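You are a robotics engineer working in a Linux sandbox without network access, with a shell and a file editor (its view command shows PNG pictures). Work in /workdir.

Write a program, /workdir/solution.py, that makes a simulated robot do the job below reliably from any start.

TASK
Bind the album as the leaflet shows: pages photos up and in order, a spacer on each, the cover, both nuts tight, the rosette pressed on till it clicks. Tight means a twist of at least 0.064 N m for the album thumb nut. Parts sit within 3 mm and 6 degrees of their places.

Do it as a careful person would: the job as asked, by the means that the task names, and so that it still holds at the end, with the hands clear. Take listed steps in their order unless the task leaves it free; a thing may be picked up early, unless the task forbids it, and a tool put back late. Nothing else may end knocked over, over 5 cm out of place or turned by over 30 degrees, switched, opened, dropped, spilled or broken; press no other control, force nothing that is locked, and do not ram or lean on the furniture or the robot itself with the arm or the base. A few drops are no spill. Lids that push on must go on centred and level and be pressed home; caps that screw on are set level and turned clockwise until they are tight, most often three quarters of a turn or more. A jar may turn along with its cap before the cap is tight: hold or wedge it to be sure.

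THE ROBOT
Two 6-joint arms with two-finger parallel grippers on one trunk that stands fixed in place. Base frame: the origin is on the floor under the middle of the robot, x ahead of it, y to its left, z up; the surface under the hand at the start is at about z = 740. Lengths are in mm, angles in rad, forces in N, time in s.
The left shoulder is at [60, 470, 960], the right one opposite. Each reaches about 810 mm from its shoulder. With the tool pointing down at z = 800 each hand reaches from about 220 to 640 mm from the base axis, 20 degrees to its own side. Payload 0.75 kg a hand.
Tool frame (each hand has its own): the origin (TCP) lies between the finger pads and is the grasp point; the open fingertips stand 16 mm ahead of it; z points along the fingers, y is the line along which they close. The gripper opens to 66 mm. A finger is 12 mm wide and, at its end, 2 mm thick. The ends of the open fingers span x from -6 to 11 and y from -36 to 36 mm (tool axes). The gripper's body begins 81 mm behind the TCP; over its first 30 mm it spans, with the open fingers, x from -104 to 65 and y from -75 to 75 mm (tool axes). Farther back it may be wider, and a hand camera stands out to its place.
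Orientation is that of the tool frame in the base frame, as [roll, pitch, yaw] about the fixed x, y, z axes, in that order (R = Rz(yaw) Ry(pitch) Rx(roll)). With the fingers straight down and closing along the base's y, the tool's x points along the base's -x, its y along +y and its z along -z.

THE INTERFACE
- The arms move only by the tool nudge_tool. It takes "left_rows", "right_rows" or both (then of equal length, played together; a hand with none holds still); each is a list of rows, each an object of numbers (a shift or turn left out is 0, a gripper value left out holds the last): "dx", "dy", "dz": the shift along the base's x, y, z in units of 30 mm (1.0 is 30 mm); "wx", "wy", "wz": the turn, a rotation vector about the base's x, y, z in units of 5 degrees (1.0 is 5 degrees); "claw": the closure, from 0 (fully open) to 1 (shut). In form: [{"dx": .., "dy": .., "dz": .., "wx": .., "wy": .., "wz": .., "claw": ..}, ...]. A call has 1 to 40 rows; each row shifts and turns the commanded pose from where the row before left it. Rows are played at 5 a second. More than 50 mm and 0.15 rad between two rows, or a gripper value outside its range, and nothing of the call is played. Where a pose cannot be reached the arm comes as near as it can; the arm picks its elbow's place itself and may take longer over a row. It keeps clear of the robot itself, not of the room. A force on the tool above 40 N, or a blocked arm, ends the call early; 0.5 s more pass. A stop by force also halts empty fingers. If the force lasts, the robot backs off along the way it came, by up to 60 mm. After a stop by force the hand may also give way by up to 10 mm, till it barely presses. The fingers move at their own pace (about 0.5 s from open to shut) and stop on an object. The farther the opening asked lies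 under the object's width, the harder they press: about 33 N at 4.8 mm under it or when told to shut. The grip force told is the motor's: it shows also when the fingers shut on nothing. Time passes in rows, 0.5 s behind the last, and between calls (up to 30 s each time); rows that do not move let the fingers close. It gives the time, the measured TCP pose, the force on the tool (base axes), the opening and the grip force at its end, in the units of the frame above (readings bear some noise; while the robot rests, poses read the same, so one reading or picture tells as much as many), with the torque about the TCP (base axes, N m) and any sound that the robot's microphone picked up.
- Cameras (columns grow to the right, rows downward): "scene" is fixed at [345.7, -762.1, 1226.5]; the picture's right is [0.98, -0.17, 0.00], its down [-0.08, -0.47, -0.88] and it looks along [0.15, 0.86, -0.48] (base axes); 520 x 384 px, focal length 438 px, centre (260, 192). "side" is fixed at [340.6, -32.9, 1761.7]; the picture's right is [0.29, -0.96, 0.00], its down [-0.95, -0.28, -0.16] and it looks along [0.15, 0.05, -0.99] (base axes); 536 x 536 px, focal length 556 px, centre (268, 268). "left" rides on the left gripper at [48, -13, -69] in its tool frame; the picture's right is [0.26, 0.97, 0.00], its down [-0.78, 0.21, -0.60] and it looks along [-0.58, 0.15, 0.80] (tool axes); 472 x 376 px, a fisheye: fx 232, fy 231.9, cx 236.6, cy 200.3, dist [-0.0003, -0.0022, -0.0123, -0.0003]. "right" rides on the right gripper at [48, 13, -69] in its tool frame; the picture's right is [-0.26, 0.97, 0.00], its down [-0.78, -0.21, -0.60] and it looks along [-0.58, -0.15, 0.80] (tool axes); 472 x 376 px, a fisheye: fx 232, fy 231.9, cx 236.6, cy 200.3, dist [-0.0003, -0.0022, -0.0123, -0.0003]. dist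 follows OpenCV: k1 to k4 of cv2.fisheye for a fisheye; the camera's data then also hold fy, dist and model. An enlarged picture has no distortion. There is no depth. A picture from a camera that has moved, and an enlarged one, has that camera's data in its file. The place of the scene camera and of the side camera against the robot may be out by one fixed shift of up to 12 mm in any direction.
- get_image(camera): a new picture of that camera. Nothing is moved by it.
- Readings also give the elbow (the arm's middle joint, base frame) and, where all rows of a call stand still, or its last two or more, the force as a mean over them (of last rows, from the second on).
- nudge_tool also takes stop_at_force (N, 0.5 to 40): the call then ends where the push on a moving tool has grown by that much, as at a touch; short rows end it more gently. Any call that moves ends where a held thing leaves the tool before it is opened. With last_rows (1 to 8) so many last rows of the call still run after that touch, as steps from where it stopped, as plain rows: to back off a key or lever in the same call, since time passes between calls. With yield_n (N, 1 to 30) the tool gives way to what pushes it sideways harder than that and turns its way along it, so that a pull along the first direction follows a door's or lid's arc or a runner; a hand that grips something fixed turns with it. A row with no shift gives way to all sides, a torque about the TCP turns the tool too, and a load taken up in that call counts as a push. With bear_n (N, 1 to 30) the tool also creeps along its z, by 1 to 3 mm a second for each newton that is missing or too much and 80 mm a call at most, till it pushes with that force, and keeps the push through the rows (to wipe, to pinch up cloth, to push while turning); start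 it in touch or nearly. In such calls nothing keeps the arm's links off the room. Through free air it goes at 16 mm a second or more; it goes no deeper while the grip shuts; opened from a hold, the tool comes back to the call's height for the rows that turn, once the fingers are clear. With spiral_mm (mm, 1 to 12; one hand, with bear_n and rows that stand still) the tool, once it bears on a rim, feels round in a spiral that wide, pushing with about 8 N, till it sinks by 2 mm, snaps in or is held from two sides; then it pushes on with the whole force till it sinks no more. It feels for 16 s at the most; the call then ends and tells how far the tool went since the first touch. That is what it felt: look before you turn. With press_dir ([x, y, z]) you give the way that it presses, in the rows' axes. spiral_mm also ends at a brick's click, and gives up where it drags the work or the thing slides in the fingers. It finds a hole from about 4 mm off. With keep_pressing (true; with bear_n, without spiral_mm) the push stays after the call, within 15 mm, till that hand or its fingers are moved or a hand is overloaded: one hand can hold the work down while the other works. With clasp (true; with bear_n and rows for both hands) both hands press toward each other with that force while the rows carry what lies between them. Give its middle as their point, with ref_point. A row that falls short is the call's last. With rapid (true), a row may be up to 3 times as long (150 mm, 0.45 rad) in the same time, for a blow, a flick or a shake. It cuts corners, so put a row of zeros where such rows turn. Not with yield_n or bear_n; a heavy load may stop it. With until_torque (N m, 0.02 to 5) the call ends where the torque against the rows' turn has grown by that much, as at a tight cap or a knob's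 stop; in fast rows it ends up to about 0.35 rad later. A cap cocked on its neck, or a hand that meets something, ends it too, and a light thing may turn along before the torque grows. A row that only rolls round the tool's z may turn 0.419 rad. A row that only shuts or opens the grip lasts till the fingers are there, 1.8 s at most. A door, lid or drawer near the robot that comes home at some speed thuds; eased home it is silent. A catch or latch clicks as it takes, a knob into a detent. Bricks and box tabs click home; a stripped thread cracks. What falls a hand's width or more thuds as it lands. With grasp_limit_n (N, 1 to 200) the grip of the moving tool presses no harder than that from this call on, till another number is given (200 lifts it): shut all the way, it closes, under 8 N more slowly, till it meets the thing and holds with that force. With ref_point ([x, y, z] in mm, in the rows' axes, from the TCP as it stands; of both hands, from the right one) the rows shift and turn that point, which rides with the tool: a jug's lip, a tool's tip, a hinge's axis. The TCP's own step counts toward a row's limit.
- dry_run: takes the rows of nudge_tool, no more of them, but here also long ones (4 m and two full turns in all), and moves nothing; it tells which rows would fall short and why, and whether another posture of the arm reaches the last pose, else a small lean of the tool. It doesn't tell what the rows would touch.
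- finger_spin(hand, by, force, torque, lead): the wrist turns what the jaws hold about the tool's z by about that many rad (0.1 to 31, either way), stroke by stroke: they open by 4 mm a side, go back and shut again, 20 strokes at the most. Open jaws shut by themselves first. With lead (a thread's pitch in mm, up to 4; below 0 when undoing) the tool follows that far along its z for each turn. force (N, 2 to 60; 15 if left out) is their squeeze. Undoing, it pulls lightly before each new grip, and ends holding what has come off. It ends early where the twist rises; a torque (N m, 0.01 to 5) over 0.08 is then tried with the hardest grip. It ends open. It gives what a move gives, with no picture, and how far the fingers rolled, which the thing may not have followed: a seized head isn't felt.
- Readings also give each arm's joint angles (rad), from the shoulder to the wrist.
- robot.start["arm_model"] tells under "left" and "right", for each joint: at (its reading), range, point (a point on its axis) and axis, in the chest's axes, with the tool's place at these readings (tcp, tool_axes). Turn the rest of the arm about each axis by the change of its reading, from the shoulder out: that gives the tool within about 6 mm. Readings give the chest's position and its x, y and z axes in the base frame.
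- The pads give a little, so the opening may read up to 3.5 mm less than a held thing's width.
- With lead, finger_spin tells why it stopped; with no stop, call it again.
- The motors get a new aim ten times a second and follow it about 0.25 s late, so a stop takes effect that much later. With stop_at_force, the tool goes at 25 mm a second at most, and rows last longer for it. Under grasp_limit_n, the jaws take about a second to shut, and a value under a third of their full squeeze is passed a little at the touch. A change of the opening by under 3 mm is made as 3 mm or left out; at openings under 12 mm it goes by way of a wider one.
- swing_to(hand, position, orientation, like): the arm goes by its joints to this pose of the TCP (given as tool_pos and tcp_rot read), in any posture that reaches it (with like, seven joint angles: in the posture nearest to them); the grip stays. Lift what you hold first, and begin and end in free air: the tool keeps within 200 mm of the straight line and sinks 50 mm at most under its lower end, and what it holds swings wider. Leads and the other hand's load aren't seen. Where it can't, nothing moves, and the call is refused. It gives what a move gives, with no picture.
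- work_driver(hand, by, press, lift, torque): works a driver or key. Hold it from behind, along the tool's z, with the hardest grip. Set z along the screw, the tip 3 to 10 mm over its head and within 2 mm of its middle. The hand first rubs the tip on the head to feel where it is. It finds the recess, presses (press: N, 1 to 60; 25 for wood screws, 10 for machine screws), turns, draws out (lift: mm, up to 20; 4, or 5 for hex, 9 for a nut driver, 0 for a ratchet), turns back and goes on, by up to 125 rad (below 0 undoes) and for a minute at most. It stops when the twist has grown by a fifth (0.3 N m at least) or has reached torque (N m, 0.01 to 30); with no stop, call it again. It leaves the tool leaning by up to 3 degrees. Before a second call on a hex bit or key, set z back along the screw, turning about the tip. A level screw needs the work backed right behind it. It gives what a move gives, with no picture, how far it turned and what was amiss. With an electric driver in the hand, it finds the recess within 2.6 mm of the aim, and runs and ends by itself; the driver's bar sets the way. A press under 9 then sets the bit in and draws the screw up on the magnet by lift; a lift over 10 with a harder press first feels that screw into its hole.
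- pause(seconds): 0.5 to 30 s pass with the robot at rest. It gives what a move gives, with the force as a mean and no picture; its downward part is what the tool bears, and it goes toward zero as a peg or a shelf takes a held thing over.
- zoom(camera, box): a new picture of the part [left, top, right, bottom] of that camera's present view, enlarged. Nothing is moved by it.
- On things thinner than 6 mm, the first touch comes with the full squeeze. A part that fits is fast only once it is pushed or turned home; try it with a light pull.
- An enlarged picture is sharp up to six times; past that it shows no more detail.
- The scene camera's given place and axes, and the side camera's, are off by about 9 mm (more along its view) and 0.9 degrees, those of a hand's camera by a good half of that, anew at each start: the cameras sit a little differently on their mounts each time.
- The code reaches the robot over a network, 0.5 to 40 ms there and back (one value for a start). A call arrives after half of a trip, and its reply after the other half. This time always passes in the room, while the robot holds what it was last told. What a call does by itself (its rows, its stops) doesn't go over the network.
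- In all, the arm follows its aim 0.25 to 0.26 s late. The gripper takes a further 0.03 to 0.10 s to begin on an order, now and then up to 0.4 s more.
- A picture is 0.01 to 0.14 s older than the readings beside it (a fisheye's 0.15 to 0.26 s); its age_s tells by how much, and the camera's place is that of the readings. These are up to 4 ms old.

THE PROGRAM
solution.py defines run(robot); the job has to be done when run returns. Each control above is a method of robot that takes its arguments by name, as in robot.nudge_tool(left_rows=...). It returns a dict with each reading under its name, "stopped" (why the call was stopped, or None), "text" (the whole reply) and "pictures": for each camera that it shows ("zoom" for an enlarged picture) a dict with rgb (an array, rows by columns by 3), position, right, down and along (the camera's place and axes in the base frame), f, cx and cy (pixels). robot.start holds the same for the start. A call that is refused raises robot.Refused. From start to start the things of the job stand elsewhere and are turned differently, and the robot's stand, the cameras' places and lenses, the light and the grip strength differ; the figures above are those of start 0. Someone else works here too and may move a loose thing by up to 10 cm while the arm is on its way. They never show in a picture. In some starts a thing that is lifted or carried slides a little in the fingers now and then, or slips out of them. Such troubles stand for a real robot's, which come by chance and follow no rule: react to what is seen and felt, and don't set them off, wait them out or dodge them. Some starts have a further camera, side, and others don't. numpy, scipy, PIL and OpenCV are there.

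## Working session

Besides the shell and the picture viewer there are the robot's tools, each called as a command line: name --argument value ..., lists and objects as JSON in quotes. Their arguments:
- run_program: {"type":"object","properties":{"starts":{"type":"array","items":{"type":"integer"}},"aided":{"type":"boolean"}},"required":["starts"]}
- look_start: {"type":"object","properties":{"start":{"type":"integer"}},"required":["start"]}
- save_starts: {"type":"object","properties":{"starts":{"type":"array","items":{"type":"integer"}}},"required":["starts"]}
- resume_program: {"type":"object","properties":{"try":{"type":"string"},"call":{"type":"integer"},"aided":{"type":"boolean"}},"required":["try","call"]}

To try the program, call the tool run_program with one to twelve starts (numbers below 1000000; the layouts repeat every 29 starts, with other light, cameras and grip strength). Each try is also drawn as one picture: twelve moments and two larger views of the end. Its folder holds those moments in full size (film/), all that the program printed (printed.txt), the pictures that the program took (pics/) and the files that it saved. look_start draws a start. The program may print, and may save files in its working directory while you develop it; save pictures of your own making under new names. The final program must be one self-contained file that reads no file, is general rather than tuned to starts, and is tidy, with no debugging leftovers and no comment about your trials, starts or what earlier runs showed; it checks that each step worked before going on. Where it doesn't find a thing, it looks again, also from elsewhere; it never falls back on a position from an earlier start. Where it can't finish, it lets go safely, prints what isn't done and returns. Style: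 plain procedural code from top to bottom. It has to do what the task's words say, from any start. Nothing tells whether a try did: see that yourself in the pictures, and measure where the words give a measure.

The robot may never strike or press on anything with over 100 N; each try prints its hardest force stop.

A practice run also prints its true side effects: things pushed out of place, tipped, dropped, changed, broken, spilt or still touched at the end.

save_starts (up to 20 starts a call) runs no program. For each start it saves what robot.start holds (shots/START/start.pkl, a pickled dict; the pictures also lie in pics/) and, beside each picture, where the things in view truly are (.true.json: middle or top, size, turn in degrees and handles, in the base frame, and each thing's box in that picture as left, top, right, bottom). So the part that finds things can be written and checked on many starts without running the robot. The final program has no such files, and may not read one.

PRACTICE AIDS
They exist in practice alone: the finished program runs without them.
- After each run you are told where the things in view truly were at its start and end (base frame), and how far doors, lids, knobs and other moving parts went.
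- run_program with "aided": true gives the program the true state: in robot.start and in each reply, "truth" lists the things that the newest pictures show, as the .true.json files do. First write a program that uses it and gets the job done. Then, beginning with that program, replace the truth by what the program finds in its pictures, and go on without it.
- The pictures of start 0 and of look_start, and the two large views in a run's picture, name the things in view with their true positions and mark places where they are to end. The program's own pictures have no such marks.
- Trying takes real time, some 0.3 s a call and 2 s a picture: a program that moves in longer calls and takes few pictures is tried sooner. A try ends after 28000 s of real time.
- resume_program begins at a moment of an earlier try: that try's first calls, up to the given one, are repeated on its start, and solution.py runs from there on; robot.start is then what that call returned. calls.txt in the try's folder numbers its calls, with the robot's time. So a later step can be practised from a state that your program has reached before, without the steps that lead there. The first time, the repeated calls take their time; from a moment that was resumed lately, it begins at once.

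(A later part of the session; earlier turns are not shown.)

```bash
cd /workdir && ls && wc -l a_core.py b_see.py c_plan.py d_work.py dbg.py && cat a_core.py
```

```text
__pycache__
a_core.py
a_core_v1.py
a_core_v4.py
a_core_v5.py
arms.pkl
b_see.py
b_see_v3.py
b_see_v4.py
b_see_v5.py
base0.py
build.sh
c_plan.py
c_plan_v4.py
c_plan_v5.py
d_work.py
d_work_v1.py
d_work_v2.py
d_work_v3.py
d_work_v4.py
d_work_v5.py
dbg.py
e1.py
e2.py
e3.py
exp.py
exp0.py
holds.pkl
jj.py
kin.py
lib.py
m.py
mont.py
pics
plot.py
res.py
rr.py
runs
seats.pkl
shots
sol_keep.py
solution.py
st.py
start0
summ.py
t1.py
t10.py
t11.py
t12.py
t13.py
t14.py
t15.py
t16.py
t17.py
t18.py
t19.pkl
t19.py
t2.py
t20.py
t21.py
t22.py
t23.py
t24.py
t25.py
t26.py
t27.py
t28.py
t29.py
t3.pkl
t3.py
t30.py
t31.py
t32.py
t33.py
t34.py
t35.py
t36.py
t37.py
t38.py
t39.py
t4.py
t40.py
t41.py
t42.py
t43.py
t44.py
t45.py
t46.py
t47.py
t48.py
t49.pkl
t49.py
t5.py
t50.py
t51.py
t52.py
t53.py
t54.py
t55.py
t56.py
t57.py
t6.py
t7.py
t8.py
t9.py
tplan.py
v
vis0.py
vis1.py
vv.py
  583 a_core.py
  182 b_see.py
  150 c_plan.py
  632 d_work.py
   88 dbg.py
 1635 total
from types import SimpleNamespace

import cv2
import numpy as np
from scipy import ndimage, optimize, stats
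from scipy.spatial.transform import Rotation

BOARD_HALF = np.array([160.0, 380.0])
BOARD_HEIGHT = 746.0
TABLE = -6.0
ASKEW = -2.0
GRID = 25.4
BROWN = np.array([115.0, 83.0, 56.0])
UP = np.array([0.0, 0.0, 1.0])
TURNING = [0, 1, 3, 4, 5, 6]
SAG = np.array([0, 23, 10, 0, 0, 0]) / 1000
BAND = np.array([2.5, 15, 8, 3, 3, 3]) / 1000
RUN_UP = np.array([5, 20, 18, 12, 12, 12]) / 1000
STIFFNESS = np.array([43, 265, 227, 10, 70, 10])
SAFE = 64.0
PIXEL = 2.0
HANDOVER = 6.0
POST_X, POST_Y, POST_TOP = 40.0, 20.0, 38.0
LEDGE = 30.0
STUD_Y = -8.5
PITCH = 0.8
TIGHT = 0.064
LEANS = (0, 10, 18, 25, 31, 36, 39, 42, 44)
PAGE_ORDER = ("red", "cream", "green", "pink", "blue")

world = SimpleNamespace(robot=None, arms={}, things=[], fixtures=[], album=None, stack=3.0,
                        snapped=False, view=None, in_hand=None)


class Trouble(Exception):
    """Something that the program cannot put right."""


# ---------------------------------------------------------------- geometry

def rot(vector):
    return cv2.Rodrigues(np.array(vector, float))[0]


def frame(axes, place):
    pose = np.eye(4)
    pose[:3, :3], pose[:3, 3] = axes, place
    return pose


def flat(x, y, z, yaw=0.0):
    return frame(rot([0, 0, yaw]), [x, y, z])


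def inv(pose):
    return frame(pose[:3, :3].T, -pose[:3, :3].T @ pose[:3, 3])


def apply(pose, points):
    return np.asarray(points, float) @ pose[:3, :3].T + pose[:3, 3]


def gap(start, end):
    """Shift and rotation vector that lead from one pose to another."""
    return np.r_[end[:3, 3] - start[:3, 3], Rotation.from_matrix(end[:3, :3] @ start[:3, :3].T).as_rotvec()]


def shifted(pose, step):
    return frame(rot(step[3:]) @ pose[:3, :3], pose[:3, 3] + step[:3])


def raised(pose, height):
    return frame(pose[:3, :3], pose[:3, 3] + height * UP)


def heading(pose):
    return np.arctan2(pose[1, 0], pose[0, 0])


def wrap(angle):
    return (angle + np.pi) % (2 * np.pi) - np.pi


def leaning(place, yaw, lean):
    """Tool pose with the fingers pointing down and, by lean degrees, toward yaw; the camera is on top."""
    return frame(rot([0, 0, yaw]) @ rot([0, -np.radians(lean), 0]) @ np.diag([1.0, -1.0, -1.0]), place)


def angle_about(axis, u, v):
    return np.arctan2(np.linalg.det([axis, u, v]), u @ v - (axis @ u) * (axis @ v))


# -------------------------------------------------------------- kinematics

def forward(arm, q):
    pose = np.eye(4)
    for axis, point, turn in zip(arm.axes, arm.points, q - arm.at):
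        axes = rot(axis * turn)
        pose = pose @ frame(axes, point - axes @ point)
    return pose @ arm.home


def inverse(arm, pose):
    """Joint angles for a pose as the motors read it, elbow up; the arm stretches toward what is too far."""
    axes, (shoulder, elbow, wrist) = arm.axes, arm.points[[1, 2, 4]]
    motion = pose @ inv(arm.home)
    goal, upper, fore = apply(motion, wrist) - shoulder, shoulder - elbow, wrist - elbow
    bend = angle_about(axes[2], fore, upper)
    cosine = (upper @ upper + fore @ fore - goal @ goal) / 2 / np.linalg.norm(upper) / np.linalg.norm(fore)
    d = np.zeros(6)
    d[2] = bend - np.sign(bend) * np.arccos(np.clip(cosine, -1, 1))
    d[0] = angle_about(axes[0], wrist - shoulder, goal)
    d[1] = angle_about(axes[1], rot(axes[2] * d[2]) @ fore - upper, goal @ rot(axes[0] * d[0]))
    rest = (rot(axes[0] * d[0]) @ rot(axes[1] * d[1]) @ rot(axes[2] * d[2])).T @ motion[:3, :3]
    bend = angle_about(axes[4], axes[5], axes[3])
    d[4] = bend - np.sign(bend) * np.arccos(np.clip(axes[3] @ rest @ axes[5], -1, 1))
    d[3] = angle_about(axes[3], rot(axes[4] * d[4]) @ axes[5], rest @ axes[5])
    d[5] = angle_about(axes[5], axes[4], (rot(axes[3] * d[3]) @ rot(axes[4] * d[4])).T @ rest @ axes[4])
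    return wrap(arm.at + d)


def tip_pose(arm, q=None, calib=None):
    """True pose of the point between the fingertips, in the board's frame."""
    q, calib = arm.q if q is None else q, arm.calib if calib is None else calib
    return frame(rot(calib[3:6]), calib[:3]) @ forward(arm, q + calib[6:12]) @ flat(*calib[12:])


def joints_for(arm, tip):
    calib = arm.calib
    return inverse(arm, inv(frame(rot(calib[3:6]), calib[:3])) @ tip @ flat(*-calib[12:])) - calib[6:12]


def read_pose(reply, name):
    return frame(Rotation.from_euler('xyz', reply[name + '_tcp_rot']).as_matrix(), reply[name + '_tool_pos'])


def note(reply):
    """Takes both arms' state from a reply; joint and tool readings are merged."""
    for name, arm in world.arms.items():
        q = np.array(reply[name + '_joint angles'])[TURNING]
        pose, weight = forward(arm, q), np.repeat([1 / 0.2, 1 / 0.0007], 3)
        slope = np.array([gap(pose, forward(arm, q + 1e-3 * e)) * weight / 1e-3 for e in np.eye(6)])
        arm.q = q + np.linalg.solve(slope @ slope.T + np.eye(6) / 0.0007 ** 2,
                                    slope @ (gap(pose, read_pose(reply, name)) * weight))
        arm.opening = reply[name + '_opening']
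    world.snapped |= any(line.startswith('heard') and ('snap' in line or 'click' in line)
                         for line in reply.get('text', '').splitlines())
    return reply


def make_arm(start, name):
    model = start['arm_model'][name]
    chest = frame(np.array(start['chest axes']).T, start['chest position'])
    axes = np.array(model['axis'])[TURNING] @ chest[:3, :3].T
    tool = Rotation.from_matrix(np.array(model['tool_axes']).T).as_matrix()
    return SimpleNamespace(
        name=name, side=1 if name == 'left' else -1, axes=axes / np.linalg.norm(axes, axis=1)[:, None],
        points=apply(chest, np.array(model['point'])[TURNING]), at=np.array(model['at'])[TURNING],
        limits=np.array(model['range'])[TURNING], home=chest @ frame(tool, model['tcp']),
        calib=np.r_[0, 0, -BOARD_HEIGHT, np.zeros(9), 1, 0, 14.5],
        spread=np.diag(np.r_[60, 60, 5, 0.004, 0.004, 0.1, [0.03] * 6, 2, 1, 2] ** 2),
        felt=[(np.full(6, 9), np.full(6, way), SAG - way * BAND) for way in (1, -1)],
        q=None, aim=None, sure=False, parked=False, held=None, taken=None, opening=None, mount=None, seen_at=None, gain=np.ones(3))


# ------------------------------------------------------------------ motion

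def play(arm, aims, openings, **options):
    """Sends the motors through a list of joint aims, one a row. A stop leaves their aim unknown."""
    rows, pose = [], forward(arm, arm.aim)
    for aim, opening in zip(aims, openings):
        aim = np.clip(aim, arm.limits[:, 0] + 0.01, arm.limits[:, 1] - 0.01)
        step, pose = gap(pose, forward(arm, aim)), forward(arm, aim)
        count = int(max(np.linalg.norm(step[:3]) / 48, np.linalg.norm(step[3:]) / 0.145)) + 1
        values = (np.r_[step[:3] / 30, np.degrees(step[3:]) / 5] / count).tolist()
        values += [] if opening is None else [float(1 - opening / 66)]
        rows += [dict(zip(('dx', 'dy', 'dz', 'wx', 'wy', 'wz', 'claw'), values))] * count
    for first in range(0, len(rows), 40):
        reply = note(world.robot.nudge_tool(**{arm.name + '_rows': rows[first:first + 40]}, yield_n=30, **options))
        arm.aim, arm.sure = aim, arm.sure and not reply['stopped']
        if reply['stopped']:
            arm.aim = arm.q - hang(arm, arm.q)[0]
            break
    return reply


def hang(arm, q):
    """How far each joint sags from its aim, and its dead band, as felt in postures like this one."""
    postures, ways, lags = np.array(arm.felt).transpose(1, 0, 2)
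    weight = abs(ways) * (0.03 + np.exp(-((postures - q)[:, :3] ** 2).sum(1, keepdims=True) / 0.1))
    ahead, back = ((weight * lags * side).sum(0) / (weight * side).sum(0) for side in (ways > 0, ways < 0))
    return (ahead + back) / 2, np.maximum(back - ahead, 0) / 2


def spaced(arm, path, pace, turn=0.09):
    """Postures along a path of postures, about pace mm apart, with a gentle start and end."""
    poses = [forward(arm, q) for q in path]
    steps = [gap(a, b) for a, b in zip(poses, poses[1:])]
    length = [max(np.linalg.norm(s[:3]) / pace, np.linalg.norm(s[3:]) / turn, abs(d).max() / turn / 2, 1e-6)
              for s, d in zip(steps, np.diff(path, axis=0))]
    marks = np.r_[0, np.cumsum(length)]
    share = np.linspace(0, 1, int(marks[-1] * 1.5) + 3)[1:]
    share = share * share * (3 - 2 * share)
    return list(np.array([np.interp(share * marks[-1], marks, joint) for joint in np.transpose(path)]).T)


def aims_for(arm, postures):
    """Motor aims that make up for sag and friction along postures, and the way each joint last went."""
    aims, way, last = [], np.zeros(6), arm.q
    for q in postures:
        moved = abs(q - last) > 0.0015
        way, last = np.where(moved, np.sign(q - last), way), np.where(moved, q, last)
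        sag, band = hang(arm, q)
        aims.append(q - sag + way * band)
    return aims, way


def follow(arm, postures, free=True, opening=None, after=0, **options):
    """Goes through postures and ends with the joints at ease. In free air it learns how they hang."""
    aims, way = aims_for(arm, postures)
    start, end = arm.q, postures[-1]
    openings = [None] * after + [opening] * (len(aims) + 3 - after)
    reply = play(arm, aims + [aims[-1]] * 2 + [end - hang(arm, end)[0]], openings, **options)
    if free and arm.sure:
        moved = np.ptp([start] + postures, axis=0) > 0.004
        arm.felt.append((arm.q, way * moved * (aims[-1] < arm.limits[:, 1] - 0.01), arm.q - aims[-1]))
    return reply


def swing(arm, q):
    """Goes to a posture through free air; this also makes the motors' aim known."""
    pose = forward(arm, q)
    try:
        reply = note(world.robot.swing_to(
            hand=arm.name, position=pose[:3, 3].tolist(), like=np.insert(q, 2, 0).tolist(),
            orientation=Rotation.from_matrix(pose[:3, :3]).as_euler('xyz').tolist()))
    except world.robot.Refused as e:
        print('  REFUSED', e)
        return
    arm.aim, arm.sure = q, not reply['stopped']


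def line(arm, start, goal):
    """Postures along a short straight move. The elbow's friction costs most, so the others stand in for it."""
    here, path, others = tip_pose(arm, start), [start], np.delete(np.eye(6), 2, 0)
    weight = np.repeat([10, 200], 3)
    for share in np.linspace(0, 1, 5)[1:]:
        q, target = path[-1], shifted(here, gap(here, goal) * share)
        for _ in range(2):
            pose = tip_pose(arm, q)
            slope = np.array([gap(pose, tip_pose(arm, q + 1e-3 * e)) * weight / 1e-3 for e in others])
            q = q + np.linalg.solve(slope @ slope.T + 400 * np.eye(5), slope @ (gap(pose, target) * weight)) @ others
        path.append(q)
    if np.linalg.norm(gap(tip_pose(arm, q), goal)[3:]) > 0.025:
        return [start] + [joints_for(arm, shifted(here, gap(here, goal) * share)) for share in (0.25, 0.5, 0.75, 1)]
    return path


def glide(arm, goal, pace=5, **options):
    """A short straight move of the fingertips."""
    return follow(arm, spaced(arm, line(arm, arm.q, goal), pace), **options)


def wriggling(arm, path, pace=0.35):
    """Postures that creep along a path while the tool sways by a millimetre, so that holes find their posts."""
    postures = np.array(spaced(arm, path, pace))
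    phase = 2 * np.pi * np.arange(len(postures))[::-1]
    return list(postures + np.outer(np.sin(phase / 9), [0.0022, 0, 0, 0, 0, 0])
                + np.outer(np.sin(phase / 6), [0, 0, 0, 0, 0.007, 0]))


def wriggle(arm, goal, pace=0.35):
    follow(arm, wriggling(arm, line(arm, arm.q, goal), pace), free=False)


def come_down(arm, goal, bias=0, depth=0, sway=False):
    """Comes down on a pose with all joints on the move, which repeats best, and goes depth mm on.

    Returns the bias on the joints that would have met the pose."""
    onward = line(arm, joints_for(arm, goal), raised(goal, -max(depth, 8)))
    start = onward[0] - np.where(onward[-1] - onward[0] < -0.002, -RUN_UP, RUN_UP)
    postures = spaced(arm, [arm.q, start + bias], 8)
    if sway:
        postures += spaced(arm, np.array([start] + onward[:2]) + bias, 4) + wriggling(arm, np.array(onward[1:]) + bias)
    else:
        postures += spaced(arm, np.array([start] + onward[:5 if depth else 1]) + bias, 4)
    follow(arm, postures, free=False)
    return bias + onward[0] - arm.q


def crossing(arm, start, end):
    """Postures that lead by the joints from one to another, with the tool never under the line between."""
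    heights = np.linspace(tip_pose(arm, start)[2, 3], tip_pose(arm, end)[2, 3], 12)
    path = np.linspace(start, end, 12)
    for q, height in zip(path, heights):
        for _ in range(2):
            z = tip_pose(arm, q)[2, 3]
            q[1] += 0.01 * (height - z) / (tip_pose(arm, q + [0, 0.01, 0, 0, 0, 0])[2, 3] - z)
    return list(path)


def travel(arm, goal, height=SAFE, opening=None):
    """Rises to a safe height, crosses over and comes down on a pose."""
    here, end = tip_pose(arm), joints_for(arm, goal)
    lift = line(arm, arm.q, raised(here, max(height - here[2, 3], 0)))
    drop = line(arm, end, raised(goal, max(height - goal[2, 3], 8)))[::-1]
    if not arm.sure:
        follow(arm, spaced(arm, line(arm, arm.q, raised(here, max(height + 30 - here[2, 3], 0))), 12))
        swing(arm, arm.q)
        lift = [arm.q]
    rise = spaced(arm, lift, 12) if height - here[2, 3] > 3 else []
    follow(arm, rise + spaced(arm, crossing(arm, lift[-1], drop[0]), 36, 0.12) + spaced(arm, drop, 12),
           opening=opening, after=len(rise))
    if arm.sure:
        swing(arm, arm.aim)


def grip(arm, opening, limit=200):
    claw = float(np.clip(1 - opening / 66, 0, 1))
    return note(world.robot.nudge_tool(**{arm.name + '_rows': [{'claw': claw}, {}]}, grasp_limit_n=limit))


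def feel_friction(arm):
    """Feels each joint's dead band by coming to one posture from both sides."""
    middle = arm.q
    for way in (1, -1, 1, -1):
        far = middle - way * np.array([12, 45, -30, 15, 15, 15]) / 1000
        follow(arm, spaced(arm, [arm.q, far], 25) + spaced(arm, [far, middle], 10))


# ----------------------------------------------------------------- cameras

def given_pose(picture):
    axes = np.array([picture['right'], picture['down'], picture['along']]).T
    return frame(Rotation.from_matrix(axes).as_matrix(), picture['position'])


def project(picture, points):
    """Pixels of points given in the camera's frame."""
    off_axis = np.hypot(points[..., 0], points[..., 1]) + 1e-9
    angle = np.arctan2(off_axis, points[..., 2])
    if 'dist' in picture:
        radius = angle * np.polyval(np.r_[picture['dist'][::-1], 1], angle ** 2)
    else:
        radius = np.tan(angle)
    scale = np.where(angle < 1.06, radius, 50) / off_axis
    return np.stack([picture['f'] * scale * points[..., 0] + picture['cx'] - 0.5,
                     picture.get('fy', picture['f']) * scale * points[..., 1] + picture['cy'] - 0.5], -1)


def rays(picture, pixels):
    """Directions, in the camera's frame, of fisheye pixels."""
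    plane = (pixels + 0.5 - [picture['cx'], picture['cy']]) / [picture['f'], picture['fy']]
    radius = np.linalg.norm(plane, axis=-1, keepdims=True) + 1e-9
    angle = radius
    for _ in range(4):
        angle = radius / np.polyval(np.r_[picture['dist'][::-1], 1], angle ** 2)
    return np.concatenate([plane / radius * np.sin(angle), np.cos(angle)], -1)


def sample(image, picture, pose, points):
    """Image values at points of a thing whose pose in the camera's frame is given; NaN out of view."""
    pixels = project(picture, apply(pose, points)).astype(np.float32).reshape(len(points), -1, 2)
    values = cv2.remap(image, pixels[..., 0], pixels[..., 1], cv2.INTER_CUBIC,
                       borderMode=cv2.BORDER_CONSTANT, borderValue=[np.nan] * 4)
    return values.reshape(points.shape[:-1] + image.shape[2:])


def profiles(image, picture, pose, points, along, across, offsets, width):
    """Image values on short lines across an edge, each averaged along the edge."""
    spots = (points[:, None, None] + across[:, None, None] * offsets[:, None, None]
             + along[:, None, None] * np.linspace(-width, width, 7)[:, None])
    return sample(image, picture, pose, spots).mean(2)


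def peaks(scores, offsets):
    """Place and height of each row's highest peak; no height where it lies at the row's end."""
    scores = np.nan_to_num(scores)
    index, rows = np.clip(scores.argmax(1), 1, len(offsets) - 2), np.arange(len(scores))
    a, b, c = scores[rows, index - 1], scores[rows, index], scores[rows, index + 1]
    shift = np.clip(0.5 * (a - c) / np.minimum(a - 2 * b + c, -1e-9), -1, 1)
    return offsets[index] + shift * (offsets[1] - offsets[0]), b * (b >= a) * (b >= c)


def fit_lines(picture, pose_of, prior, spread, guess, points, along, found, noise):
    """Adjusts parameters till a model's edges pass through the points found on them.

    Returns the parameters, their covariance and each point's miss in pixels."""
    pixels = project(picture, apply(pose_of(guess), found))
    weight, steps = np.linalg.inv(spread), np.sqrt(np.diag(spread)) * 1e-3
    for _ in range(5):
        pose = pose_of(guess)
        model = project(picture, apply(pose, points))
        normal = (project(picture, apply(pose, points + 0.3 * along)) - model)[:, ::-1] * [1, -1]
        normal /= np.linalg.norm(normal, axis=1, keepdims=True) + 1e-9
        miss = ((pixels - model) * normal).sum(1)
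        slope = np.array([((project(picture, apply(pose_of(guess + step), points)) - model) * normal).sum(1)
                          for step in np.diag(steps)]) / steps[:, None]
        scale = max(noise, 1.5 * np.median(abs(miss)))
        trust = slope / (scale * (1 + (miss / scale) ** 2)) ** 2
        information = trust @ slope.T + weight
        guess = guess + np.linalg.solve(information, trust @ miss + weight @ (prior - guess))
    return guess, np.linalg.inv(information), miss


def segments(*lines):
    """Points, about so many mm apart, and directions along (start, end, spacing) lines."""
    points, along = [], []
    for start, end, spacing in lines:
        run = np.subtract(end, start, dtype=float)
        count = max(1, round(np.linalg.norm(run) / spacing))
        points += [start + run * (k + 0.5) / count for k in range(count)]
        along += [run / np.linalg.norm(run)] * count
    return np.array(points), np.array(along)


# ------------------------------------------------------------- calibration

def calibrate_mount(arm):
    """Finds where the hand's camera sits, from the open fingers' outline against the bare table."""
    picture = world.robot.zoom(camera=arm.name, box=[120, 80, 360, 272])['pictures']['zoom']
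    nominal = inv(forward(arm, arm.q) @ flat(*arm.calib[12:])) @ given_pose(picture)
    lines = []
    for side in (1, -1):
        a, b, c, d, e = (np.array([[11.0, 12.3, -27.4], [4.9, 1.45, 0], [4.9, 0.15, 0], [-4.9, 0.05, 0],
                                   [-14.2, 2.55, -27.4]]) + [0, arm.opening / 2, 0]) * [1, side, 1]
        lines += [(*pair[::side], 1.5) for pair in ((a, b), (c, d), (d, e))]
    points, along = segments(*lines)
    grey = picture['rgb'].astype(np.float32).mean(2)
    grey /= np.percentile(grey, 75)
    across = np.cross(points - nominal[:3, 3], along)
    across /= np.linalg.norm(across, axis=1, keepdims=True)
    shifts = np.mgrid[-16:17:2, -16:17:2, -16:17:2].reshape(3, -1).T
    outside, inside = (sample(np.minimum(grey, 0.6), picture, inv(nominal), points + across * d - shifts[:, None])
                       for d in (1.2, -1.2))
    shift = np.r_[shifts[np.nan_to_num(outside - inside).sum(1).argmax()], 0, 0, 0]
    spread = np.diag(np.repeat([6.0, 0.008], 3) ** 2)
    for reach in (3, 1.5, 1):
        offsets = np.linspace(-reach, reach, 31)
        values = profiles(grey, picture, inv(shifted(nominal, shift)), points, along, across, offsets, 0.4)
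        offset, height = peaks(np.gradient(values, axis=1), offsets)
        ok = height > 0.02
        if ok.sum() < 30:
            return False
        shift, _, miss = fit_lines(picture, lambda s: inv(shifted(nominal, s)), np.zeros(6), spread, shift,
                                   points[ok], along[ok], (points + across * offset[:, None])[ok], 0.5)
    arm.mount = shifted(nominal, shift)
    print('mount', arm.name, shift.round(3), (abs(miss) < 1).sum(), len(points), np.median(abs(miss)))
    return (abs(miss) < 1).sum() > 0.7 * len(points)


def board_in_camera(arm, calib=None):
    return inv(tip_pose(arm, calib=calib) @ arm.mount)


def find_board(arm):
    """From high up, fits the board's outline; the board's frame is then the frame of all poses."""
    picture = world.robot.get_image(camera=arm.name)['pictures'][arm.name]
    rgb = cv2.GaussianBlur(picture['rgb'].astype(np.float32), (0, 0), 0.8) + 1
    bright = rgb.min(2)
    rgb /= np.median(rgb[(bright > np.percentile(bright, 75)) & (bright < np.percentile(bright, 92))], axis=0)
    red, green, blue = rgb.transpose(2, 0, 1)
    brown = (red > 1.12 * green) & (red < 1.7 * green) & (green > 1.1 * blue) & (green < 1.8 * blue) & (red > 0.2)
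    labels, count = ndimage.label(ndimage.binary_opening(brown, iterations=2))
    if not count:
        return False
    board = labels == np.bincount(labels[brown & (labels > 0)]).argmax()
    arm.gain = (BROWN / np.median(picture['rgb'][board], axis=0)).astype(np.float32)
    rim = ndimage.binary_dilation(board) & ~ndimage.binary_fill_holes(board)
    hull = cv2.fillConvexPoly(np.zeros(rim.shape, np.uint8), cv2.convexHull(cv2.findNonZero(board.astype(np.uint8))), 1)
    rim &= ndimage.maximum_filter(blue * (hull == 0), 7) > 0.5
    if rim.sum() < 200:
        return False
    directions = rays(picture, np.argwhere(rim)[:, ::-1])

    def on_board(calib):
        camera = inv(board_in_camera(arm, calib))
        ways = directions @ camera[:3, :3].T
        return camera[:2, 3] - ways[:, :2] * camera[2, 3] / np.minimum(ways[:, 2:], -0.1)

    start, sigma = arm.calib.copy(), np.sqrt(np.diag(arm.spread))
    corners = cv2.boxPoints(cv2.minAreaRect(on_board(start).astype(np.float32)))
    short = min(corners[1] - corners[0], corners[2] - corners[1], key=np.linalg.norm)
    base = inv(flat(*corners.mean(0), 0, np.arctan(short[1] / short[0]))) @ frame(rot(start[3:6]), start[:3])
    start[:6] = gap(np.eye(4), base)
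    fit = optimize.least_squares(
        lambda d: np.r_[(abs(on_board(start + d * sigma)) - BOARD_HALF).max(1) / 3, d], np.zeros(15), loss='soft_l1')
    arm.calib = start + fit.x * sigma
    print('board', arm.name, rim.sum(), np.median(abs(fit.fun)), arm.calib.round(3))
    if not locate(arm, picture).locked:
        return False
    print('rim', np.percentile(abs((abs(on_board(arm.calib)) - BOARD_HALF).max(1)), [50, 75, 90]))
    return np.percentile(abs((abs(on_board(arm.calib)) - BOARD_HALF).max(1)), 88) < 10


def grid_lines():
    lines = [([i * GRID, (j + 0.1) * GRID, 0], [i * GRID, (j + 0.9) * GRID, 0], 10)
             for i in range(-6, 7) for j in range(-14, 14)]
    lines += [([(i + 0.1) * GRID, j * GRID, 0], [(i + 0.9) * GRID, j * GRID, 0], 10)
              for i in range(-6, 6) for j in range(-14, 15)]
    return segments(*lines)


GRID_POINTS, GRID_ALONG = grid_lines()


def finger_points(opening, depths):
    """Corners of the two fingers' cross-sections at these depths behind their tips."""
    d = np.array(depths, float)[:, None]
    corners = np.stack([[4.9, 4.9, -4.9, -4.9] + d * [0.22, 0.22, -0.34, -0.34],
                        [0, 1.5, 1.5, 0] + d * [0.05, 0.4, 0.4, 0.08] + opening / 2, -d * [1, 1, 1, 1]], -1)
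    return [corners.reshape(-1, 3) * [1, side, 1] for side in (1, -1)]


def without_fingers(arm, picture, rgb):
    """The picture with NaN where the fingers hide the view."""
    hidden = np.zeros(rgb.shape[:2], np.uint8)
    for finger in finger_points(arm.opening, np.arange(0, 81, 10)):
        pixels = project(picture, apply(inv(arm.mount), finger)).round().astype(np.int32)
        for first in range(0, len(pixels) - 4, 4):
            cv2.fillConvexPoly(hidden, cv2.convexHull(pixels[first:first + 8]), 1)
    return np.where(ndimage.binary_dilation(hidden, iterations=2)[..., None], np.nan, rgb).astype(np.float32)


def locate(arm, picture):
    """Corrects the arm's calibration by the grid on the board; gives the picture with its true pose."""
    rgb = picture['rgb'].astype(np.float32)
    soft = cv2.GaussianBlur(rgb, (0, 0), 0.8) + 1
    pose = board_in_camera(arm)
    ratio = np.log(soft * arm.gain / BROWN)
    level = ratio.mean(2)
    bare = (abs(ratio - level[..., None]).max(2) < 0.13) & (level > -0.8) & (level < 0.4)
    ridges = np.clip(cv2.GaussianBlur(level, (0, 0), 0.3) - cv2.GaussianBlur(level, (0, 0), 2.2), -0.1, 0.1)
    ridges = (ridges * ndimage.binary_erosion(bare, iterations=2)).astype(np.float32)
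    moved = 0 if arm.seen_at is None else np.linalg.norm(arm.q - arm.seen_at)
    spread = arm.spread + np.diag(np.r_[0.2, 0.2, 0.1, 0, 0, 0.0005, [0.0005 + 0.004 * moved] * 6, 0, 0, 0] ** 2)
    across = np.cross(UP, GRID_ALONG)
    pixels = project(picture, apply(pose, GRID_POINTS))
    sharp = np.linalg.norm(project(picture, apply(pose, GRID_POINTS + across)) - pixels, axis=1) > 0.45
    shown = sharp & (pixels > 3).all(1) & (pixels < np.array(rgb.shape[1::-1]) - 4).all(1)
    points, along, across = GRID_POINTS[shown], GRID_ALONG[shown], across[shown]
    calib, locked = arm.calib, False
    for reach in (12, 6, 3, 1.5) if len(points) > 30 else ():
        offsets = np.linspace(-reach, reach, int(reach * 6) + 5)
        offset, height = peaks(profiles(ridges, picture, board_in_camera(arm, calib), points, along, across,
                                        offsets, 3), offsets)
        ok, locked = height > 0.006, False
        if ok.sum() < 30:
            break
        calib, after, miss = fit_lines(picture, lambda c: board_in_camera(arm, c), arm.calib, spread, calib,
                                       points[ok], along[ok], (points + across * offset[:, None])[ok], 0.4)
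        good = abs(miss) < 0.4
        locked = good.mean() > 0.6 and abs(along[ok][good, :2]).sum(0).min() > 12
    if locked:
        if np.linalg.norm(gap(tip_pose(arm), tip_pose(arm, calib=calib))[:3]) > 4: print('  locate', arm.name, good.sum(), good.mean().round(2), np.median(abs(miss)).round(2), (gap(tip_pose(arm), tip_pose(arm, calib=calib)) * [1, 1, 1, 1000, 1000, 1000]).round(1))
        arm.calib, arm.spread, arm.seen_at = calib, after, arm.q
    else:
        print('  NOLOCK', arm.name)
    return SimpleNamespace(picture=picture, rgb=without_fingers(arm, picture, rgb * arm.gain),
                           board=board_in_camera(arm), tip=tip_pose(arm), locked=locked)


def look(arm):
    return locate(arm, world.robot.get_image(camera=arm.name)['pictures'][arm.name])


def set_up(arm):
    """Turns the hand camera-side up and calibrates it on the fingers and on the board."""
    for x, y in ((270, 190), (230, 280), (250, 110)):
        swing(arm, joints_for(arm, leaning([x, arm.side * y, 110], 0, 30)))
        grip(arm, 66)
        if calibrate_mount(arm):
            break
    else:
        raise Trouble('the fingers of the %s hand could not be made out' % arm.name)
    base = arm.calib
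    for x, y in ((420, 100), (380, 180), (470, 40)):
        arm.calib = base
        swing(arm, joints_for(arm, leaning([x, arm.side * y, 190], 0, 33)))
        note(world.robot.pause(seconds=0.5))
        if find_board(arm):
            return feel_friction(arm)
    raise Trouble('the board could not be found')
```

```bash
cd /workdir && cat b_see.py
```

```text
# ---------------------------------------------------------- finding things

COLOURS = {'red': (190, 46, 58), 'cream': (214, 197, 160), 'green': (102, 135, 87), 'pink': (222, 150, 152),
           'blue': (62, 86, 130), 'tan': (200, 162, 110), 'grey': (62, 56, 50)}


def circle(x, y, z, radius, count):
    angles = np.linspace(0, 2 * np.pi, count, endpoint=False)
    out = np.stack([np.cos(angles), np.sin(angles), 0 * angles], -1)
    return [x, y, z] + radius * out, np.cross(UP, out)


def card(half, thick, zones, holes_y=20, height=None, turns=1, squeeze=20, depth=5.5):
    """A flat part: x runs along it, y toward its spine, z up from its underside."""
    x, y = half
    lines = segments(*[((-s * (x - 4), -s * y, thick), (s * (x - 4), -s * y, thick), 4) for s in (1, -1)],
                     *[((s * x, -s * (y - 2), thick), (s * x, s * (y - 2), thick), 2) for s in (1, -1)])
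    holes = [circle(side * POST_X, holes_y, thick, 2.9, 10) for side in (1, -1) if holes_y is not None]
    return SimpleNamespace(half=np.array(half, float), height=height or thick, zones=zones, turns=turns, round=False,
                           edges=[np.concatenate(part) for part in zip(lines, *holes)], holes_y=holes_y, squeeze=squeeze,
                           slack=1, thick=thick, depth=depth)


def disc(radius, height, colour, slack, depth, *rims):
    return SimpleNamespace(half=np.array([radius, radius], float), height=height, turns=48, round=True, squeeze=15,
                           zones=[(colour, (radius, -radius, radius), None)], slack=slack, thick=rims[0][1], depth=depth,
                           edges=[np.concatenate(part) for part in zip(*(circle(0, 0, z, r, 40) for r, z in rims))])


def page(colour):
    return card((60, 28), 2, [(colour, (60, -28, 28), (46, -21.5, 7))], height=5)


KINDS = {colour + ' page': page(colour) for colour in PAGE_ORDER} | {
    'spacer': card((60, 8), 3, [('tan', (60, -8, 8), None)], holes_y=0, turns=2, squeeze=28, depth=3),
    'front cover': card((61, 29), 3, [('red', (61, 10.5, 29), None), ('grey', (61, -29, 10.5), None)], height=8,
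                        squeeze=26),
    'back cover': card((61, 29), 3, [('grey', (61, -29, 29), None)], holes_y=None, height=POST_TOP),
    'nut': disc(9, 11.5, 'brass', 1, -2.5, (8.3, 11.5)),
    'rosette': disc(15, 12, 'red', 1.8, -1.5, (14.7, 6), (5.3, 10.5))}


def likeness(rgb, colour, on_board):
    """How much each pixel looks like a colour, in light or in shade."""
    if colour == 'brass':
        red, green, blue = np.moveaxis(rgb, -1, 0)
        yellow = np.clip(((2 * green - red - blue) / (green + 40) - 0.08) / 0.08, 0, 1) * (red > 0.97 * green)
        return np.maximum(yellow, on_board & (green > 0.95 * red) & (green > 190))
    ratio = np.log((np.maximum(rgb, 0) + 3) / np.add(COLOURS[colour], 3))
    level = ratio.mean(-1)
    hue = np.linalg.norm(ratio - level[..., None], axis=-1) / (0.33 if colour in ('red', 'blue') else 0.17)
    own = np.exp(-hue ** 4) * (level > (-0.95 if colour == 'cream' else -1.4)) * (level < 0.5)
    if colour == 'tan':
        level = np.nan_to_num(level, nan=-3)
        own *= ~on_board | (level - ndimage.grey_opening(level, 13) > 0.22)
    return own


def stencil(kind, zone, yaw):
    """Weights that add up a colour inside a zone of a part and take off that around it."""
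    reach = (np.hypot(*kind.half) + 8) // PIXEL * PIXEL
    u, v = np.mgrid[-reach:reach + 1:PIXEL, -reach:reach + 1:PIXEL]
    x, y = u * np.cos(yaw) + v * np.sin(yaw), v * np.cos(yaw) - u * np.sin(yaw)

    def outside(half, low, high):
        return np.hypot(x, y) - half if kind.round else np.maximum(abs(x) - half, np.maximum(low - y, y - high))

    distance = outside(*zone[1])
    if zone[2]:
        distance = np.maximum(distance, -outside(*zone[2]))
    inner, outer = np.clip(-distance / PIXEL, 0, 1), np.clip(distance / PIXEL, 0, 1) * (distance < 8)
    return (inner / inner.sum() - 1.4 * outer / outer.sum()).astype(np.float32)


def search(view, kind, plane, reach, any_turn=True):
    """Poses near plane, and level with it, at which a view shows a kind of thing: (score, pose), best first."""
    span = (reach + np.hypot(*kind.half) + 8) // PIXEL * PIXEL
    u, v = np.mgrid[-span:span + 1:PIXEL, -span:span + 1:PIXEL]
    points = np.stack([u, v, 0 * u + kind.thick], -1)
    rgb = sample(cv2.GaussianBlur(view.rgb, (5, 5), 1), view.picture, view.board @ plane, points)
    place, unseen = apply(plane, points), np.isnan(rgb[..., 0])
    on_board = (abs(place[..., :2]) < BOARD_HALF + 3).all(-1) & (place[..., 2] < 16)
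    maps = [np.where(unseen, 0.3, likeness(rgb, zone[0], on_board)).astype(np.float32) for zone in kind.zones]
    yaws = [0] if kind.round else np.radians(np.arange(0, 360 / kind.turns, 6) if any_turn else np.arange(-8, 9, 4))
    scores = np.array([np.mean([cv2.filter2D(own, -1, stencil(kind, zone, yaw))
                                for own, zone in zip(maps, kind.zones)], 0) for yaw in yaws])
    best, found = scores.max(0) * (np.hypot(u, v) <= reach), []
    while best.max() > 0.3 and len(found) < 8:
        at = np.unravel_index(best.argmax(), best.shape)
        pose = flat(u[at], v[at], 0, yaws[scores[(slice(None), *at)].argmax()])
        found.append((best[at], plane @ pose))
        best[(abs(apply(inv(pose), points)[..., :2]) < 1.6 * kind.half + 4).all(-1)] = 0
    return found


def contrast(view, kind):
    """The image that edges are looked for in. For flat parts hue counts most, as prints and shadows change little of it."""
    image = np.log(np.maximum(view.rgb, 0) + 25)
    return image if kind.round else 4 * image - 3 * image.mean(2, keepdims=True)


def edge_strength(view, image, kind, poses):
    """The mean contrast across a thing's edges, for each of some poses."""
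    points, along = kind.edges
    spots = np.array([points + np.cross(along, UP) * side + along * step for side in (-1, 1) for step in (-0.7, 0.7)])
    values = sample(image, view.picture, view.board, np.array([apply(pose, spots) for pose in poses]))
    strength = np.minimum(np.linalg.norm(values[:, 2:].mean(1) - values[:, :2].mean(1), axis=-1), 0.6)
    return np.nansum(strength, 1) / (np.isfinite(strength).sum(1) + 1)


def fit_edges(view, image, kind, pose, lift, tilt):
    """Fits a thing's edges, its height free by about lift mm and its tilt by tilt rad.

    Returns the pose and the share of the edges in view that lie where they should."""
    points, along = kind.edges
    across, guess = np.cross(along, UP), np.zeros(7)
    spread = np.diag(np.r_[4, 4, lift, np.broadcast_to(tilt, 2), 1e-4 if kind.round else 0.06, 0.2] ** 2)

    def pose_of(p):
        return view.board @ pose @ frame(rot(p[3:6]) * np.r_[1 + p[6] / kind.half, 1], p[:3])

    for reach in (4, 2.5, 1.5, 1.2):
        offsets = np.arange(-reach, reach + 0.01, 0.2)
        values = profiles(image, view.picture, pose_of(guess), points, along, across, offsets, 0.8)
        seen = np.isfinite(values).all((1, 2))
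        slope = np.linalg.norm(ndimage.gaussian_filter1d(values, 1.5, axis=1, order=1, mode='nearest'), axis=-1)
        offset, height = peaks(slope * np.exp(-0.3 * (offsets / reach) ** 2), offsets)
        ok = seen & (height > (0.015 if kind.round else 0.02))
        if ok.sum() < 10:
            return pose, 0
        guess, _, miss = fit_lines(view.picture, pose_of, np.zeros(7), spread, guess, points[ok], along[ok],
                                   (points + across * offset[:, None])[ok], 0.5)
    return pose @ frame(rot(guess[3:6]), guess[:3]), (abs(miss) < kind.slack).sum() / seen.sum()


def refine(view, kind, guesses, lift, tilt, slide=12):
    """Fits of a thing's edges from some guesses, best first: (pose, quality). A flat part may be off lengthwise by slide mm."""
    image, fits = contrast(view, kind), []
    for guess in guesses:
        if not kind.round:
            slid = [guess @ flat(x, 0, 0) for x in range(-slide, slide + 1)]
            guess = slid[edge_strength(view, image, kind, slid).argmax()]
        fits.append(fit_edges(view, image, kind, guess, lift, tilt))
    return sorted(fits, key=lambda fit: -edge_strength(view, image, kind, [fit[0]])[0] * fit[1])


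def colour_share(view, kind, pose, colour, extent, but=None):
    """How much of what shows of a zone of a flat part has a colour."""
    half, low, high = extent
    points = np.moveaxis(np.mgrid[2 - half:half - 1:2, low + 2:high - 1:1, kind.thick:kind.thick + 1][..., 0], 0, -1)
    rgb = sample(cv2.GaussianBlur(view.rgb, (5, 5), 1), view.picture, view.board @ pose, points)
    x, y = points[..., 0], points[..., 1]
    shown = np.isfinite(rgb[..., 0]) & ((abs(x) > but[0] + 3) | (y < but[1] - 3) | (y > but[2] + 3) if but else True)
    return ((likeness(rgb, colour, np.False_) > 0.3) & shown).sum() / (shown.sum() + 1)


def is_sound(view, kind, pose, quality):
    """Whether a fit can be trusted: edges where they should be, the right colours, and a page's photos up."""
    if kind.round:
        return quality > 0.8
    return (quality > 0.8 and all(colour_share(view, kind, pose, *zone) > 0.72 for zone in kind.zones)
            and all(colour_share(view, kind, pose, colour, photos) < 0.6 for colour, _, photos in kind.zones if photos))


def find_brass(view, place):
    """The middle of the tip of a post or of the stud, looked for near a place: (place, score)."""
    plane = flat(*place)
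    camera = inv(view.board @ plane)[:3, 3]
    points = np.moveaxis(np.mgrid[-12:12.1:0.2, -12:12.1:0.2, 0:1][..., 0], 0, -1)
    red, green, blue = np.moveaxis(sample(view.rgb, view.picture, view.board @ plane, points), -1, 0) + 8
    glare = ndimage.binary_dilation((green > 205) & (green > 0.96 * red) & (green > 1.05 * blue), iterations=4)
    brass = np.maximum(np.clip((green / blue - 1.45) / 0.35, 0, 1), glare)
    patch = points[25:-25, 25:-25, :2]
    distances = [np.linalg.norm(patch - camera[:2] * depth / (camera[2] + depth), axis=-1) - radius
                 for depth, radius in [(0, 1.8)] + [(depth, 2.4) for depth in range(2, 20)]]
    inner, outer = np.min(distances[:4], 0) < 0, (np.min(distances[:4], 0) < 1.5) & (np.min(distances, 0) > 0)
    weights = (inner / inner.sum() - outer / outer.sum()).astype(np.float32)
    scores = cv2.matchTemplate(np.nan_to_num(brass, nan=0.2).astype(np.float32), weights, cv2.TM_CCORR)
    at = np.unravel_index(scores.argmax(), scores.shape)
    return apply(plane, np.r_[(np.array(at) - 25) * 0.2, 0]), scores[at]
```

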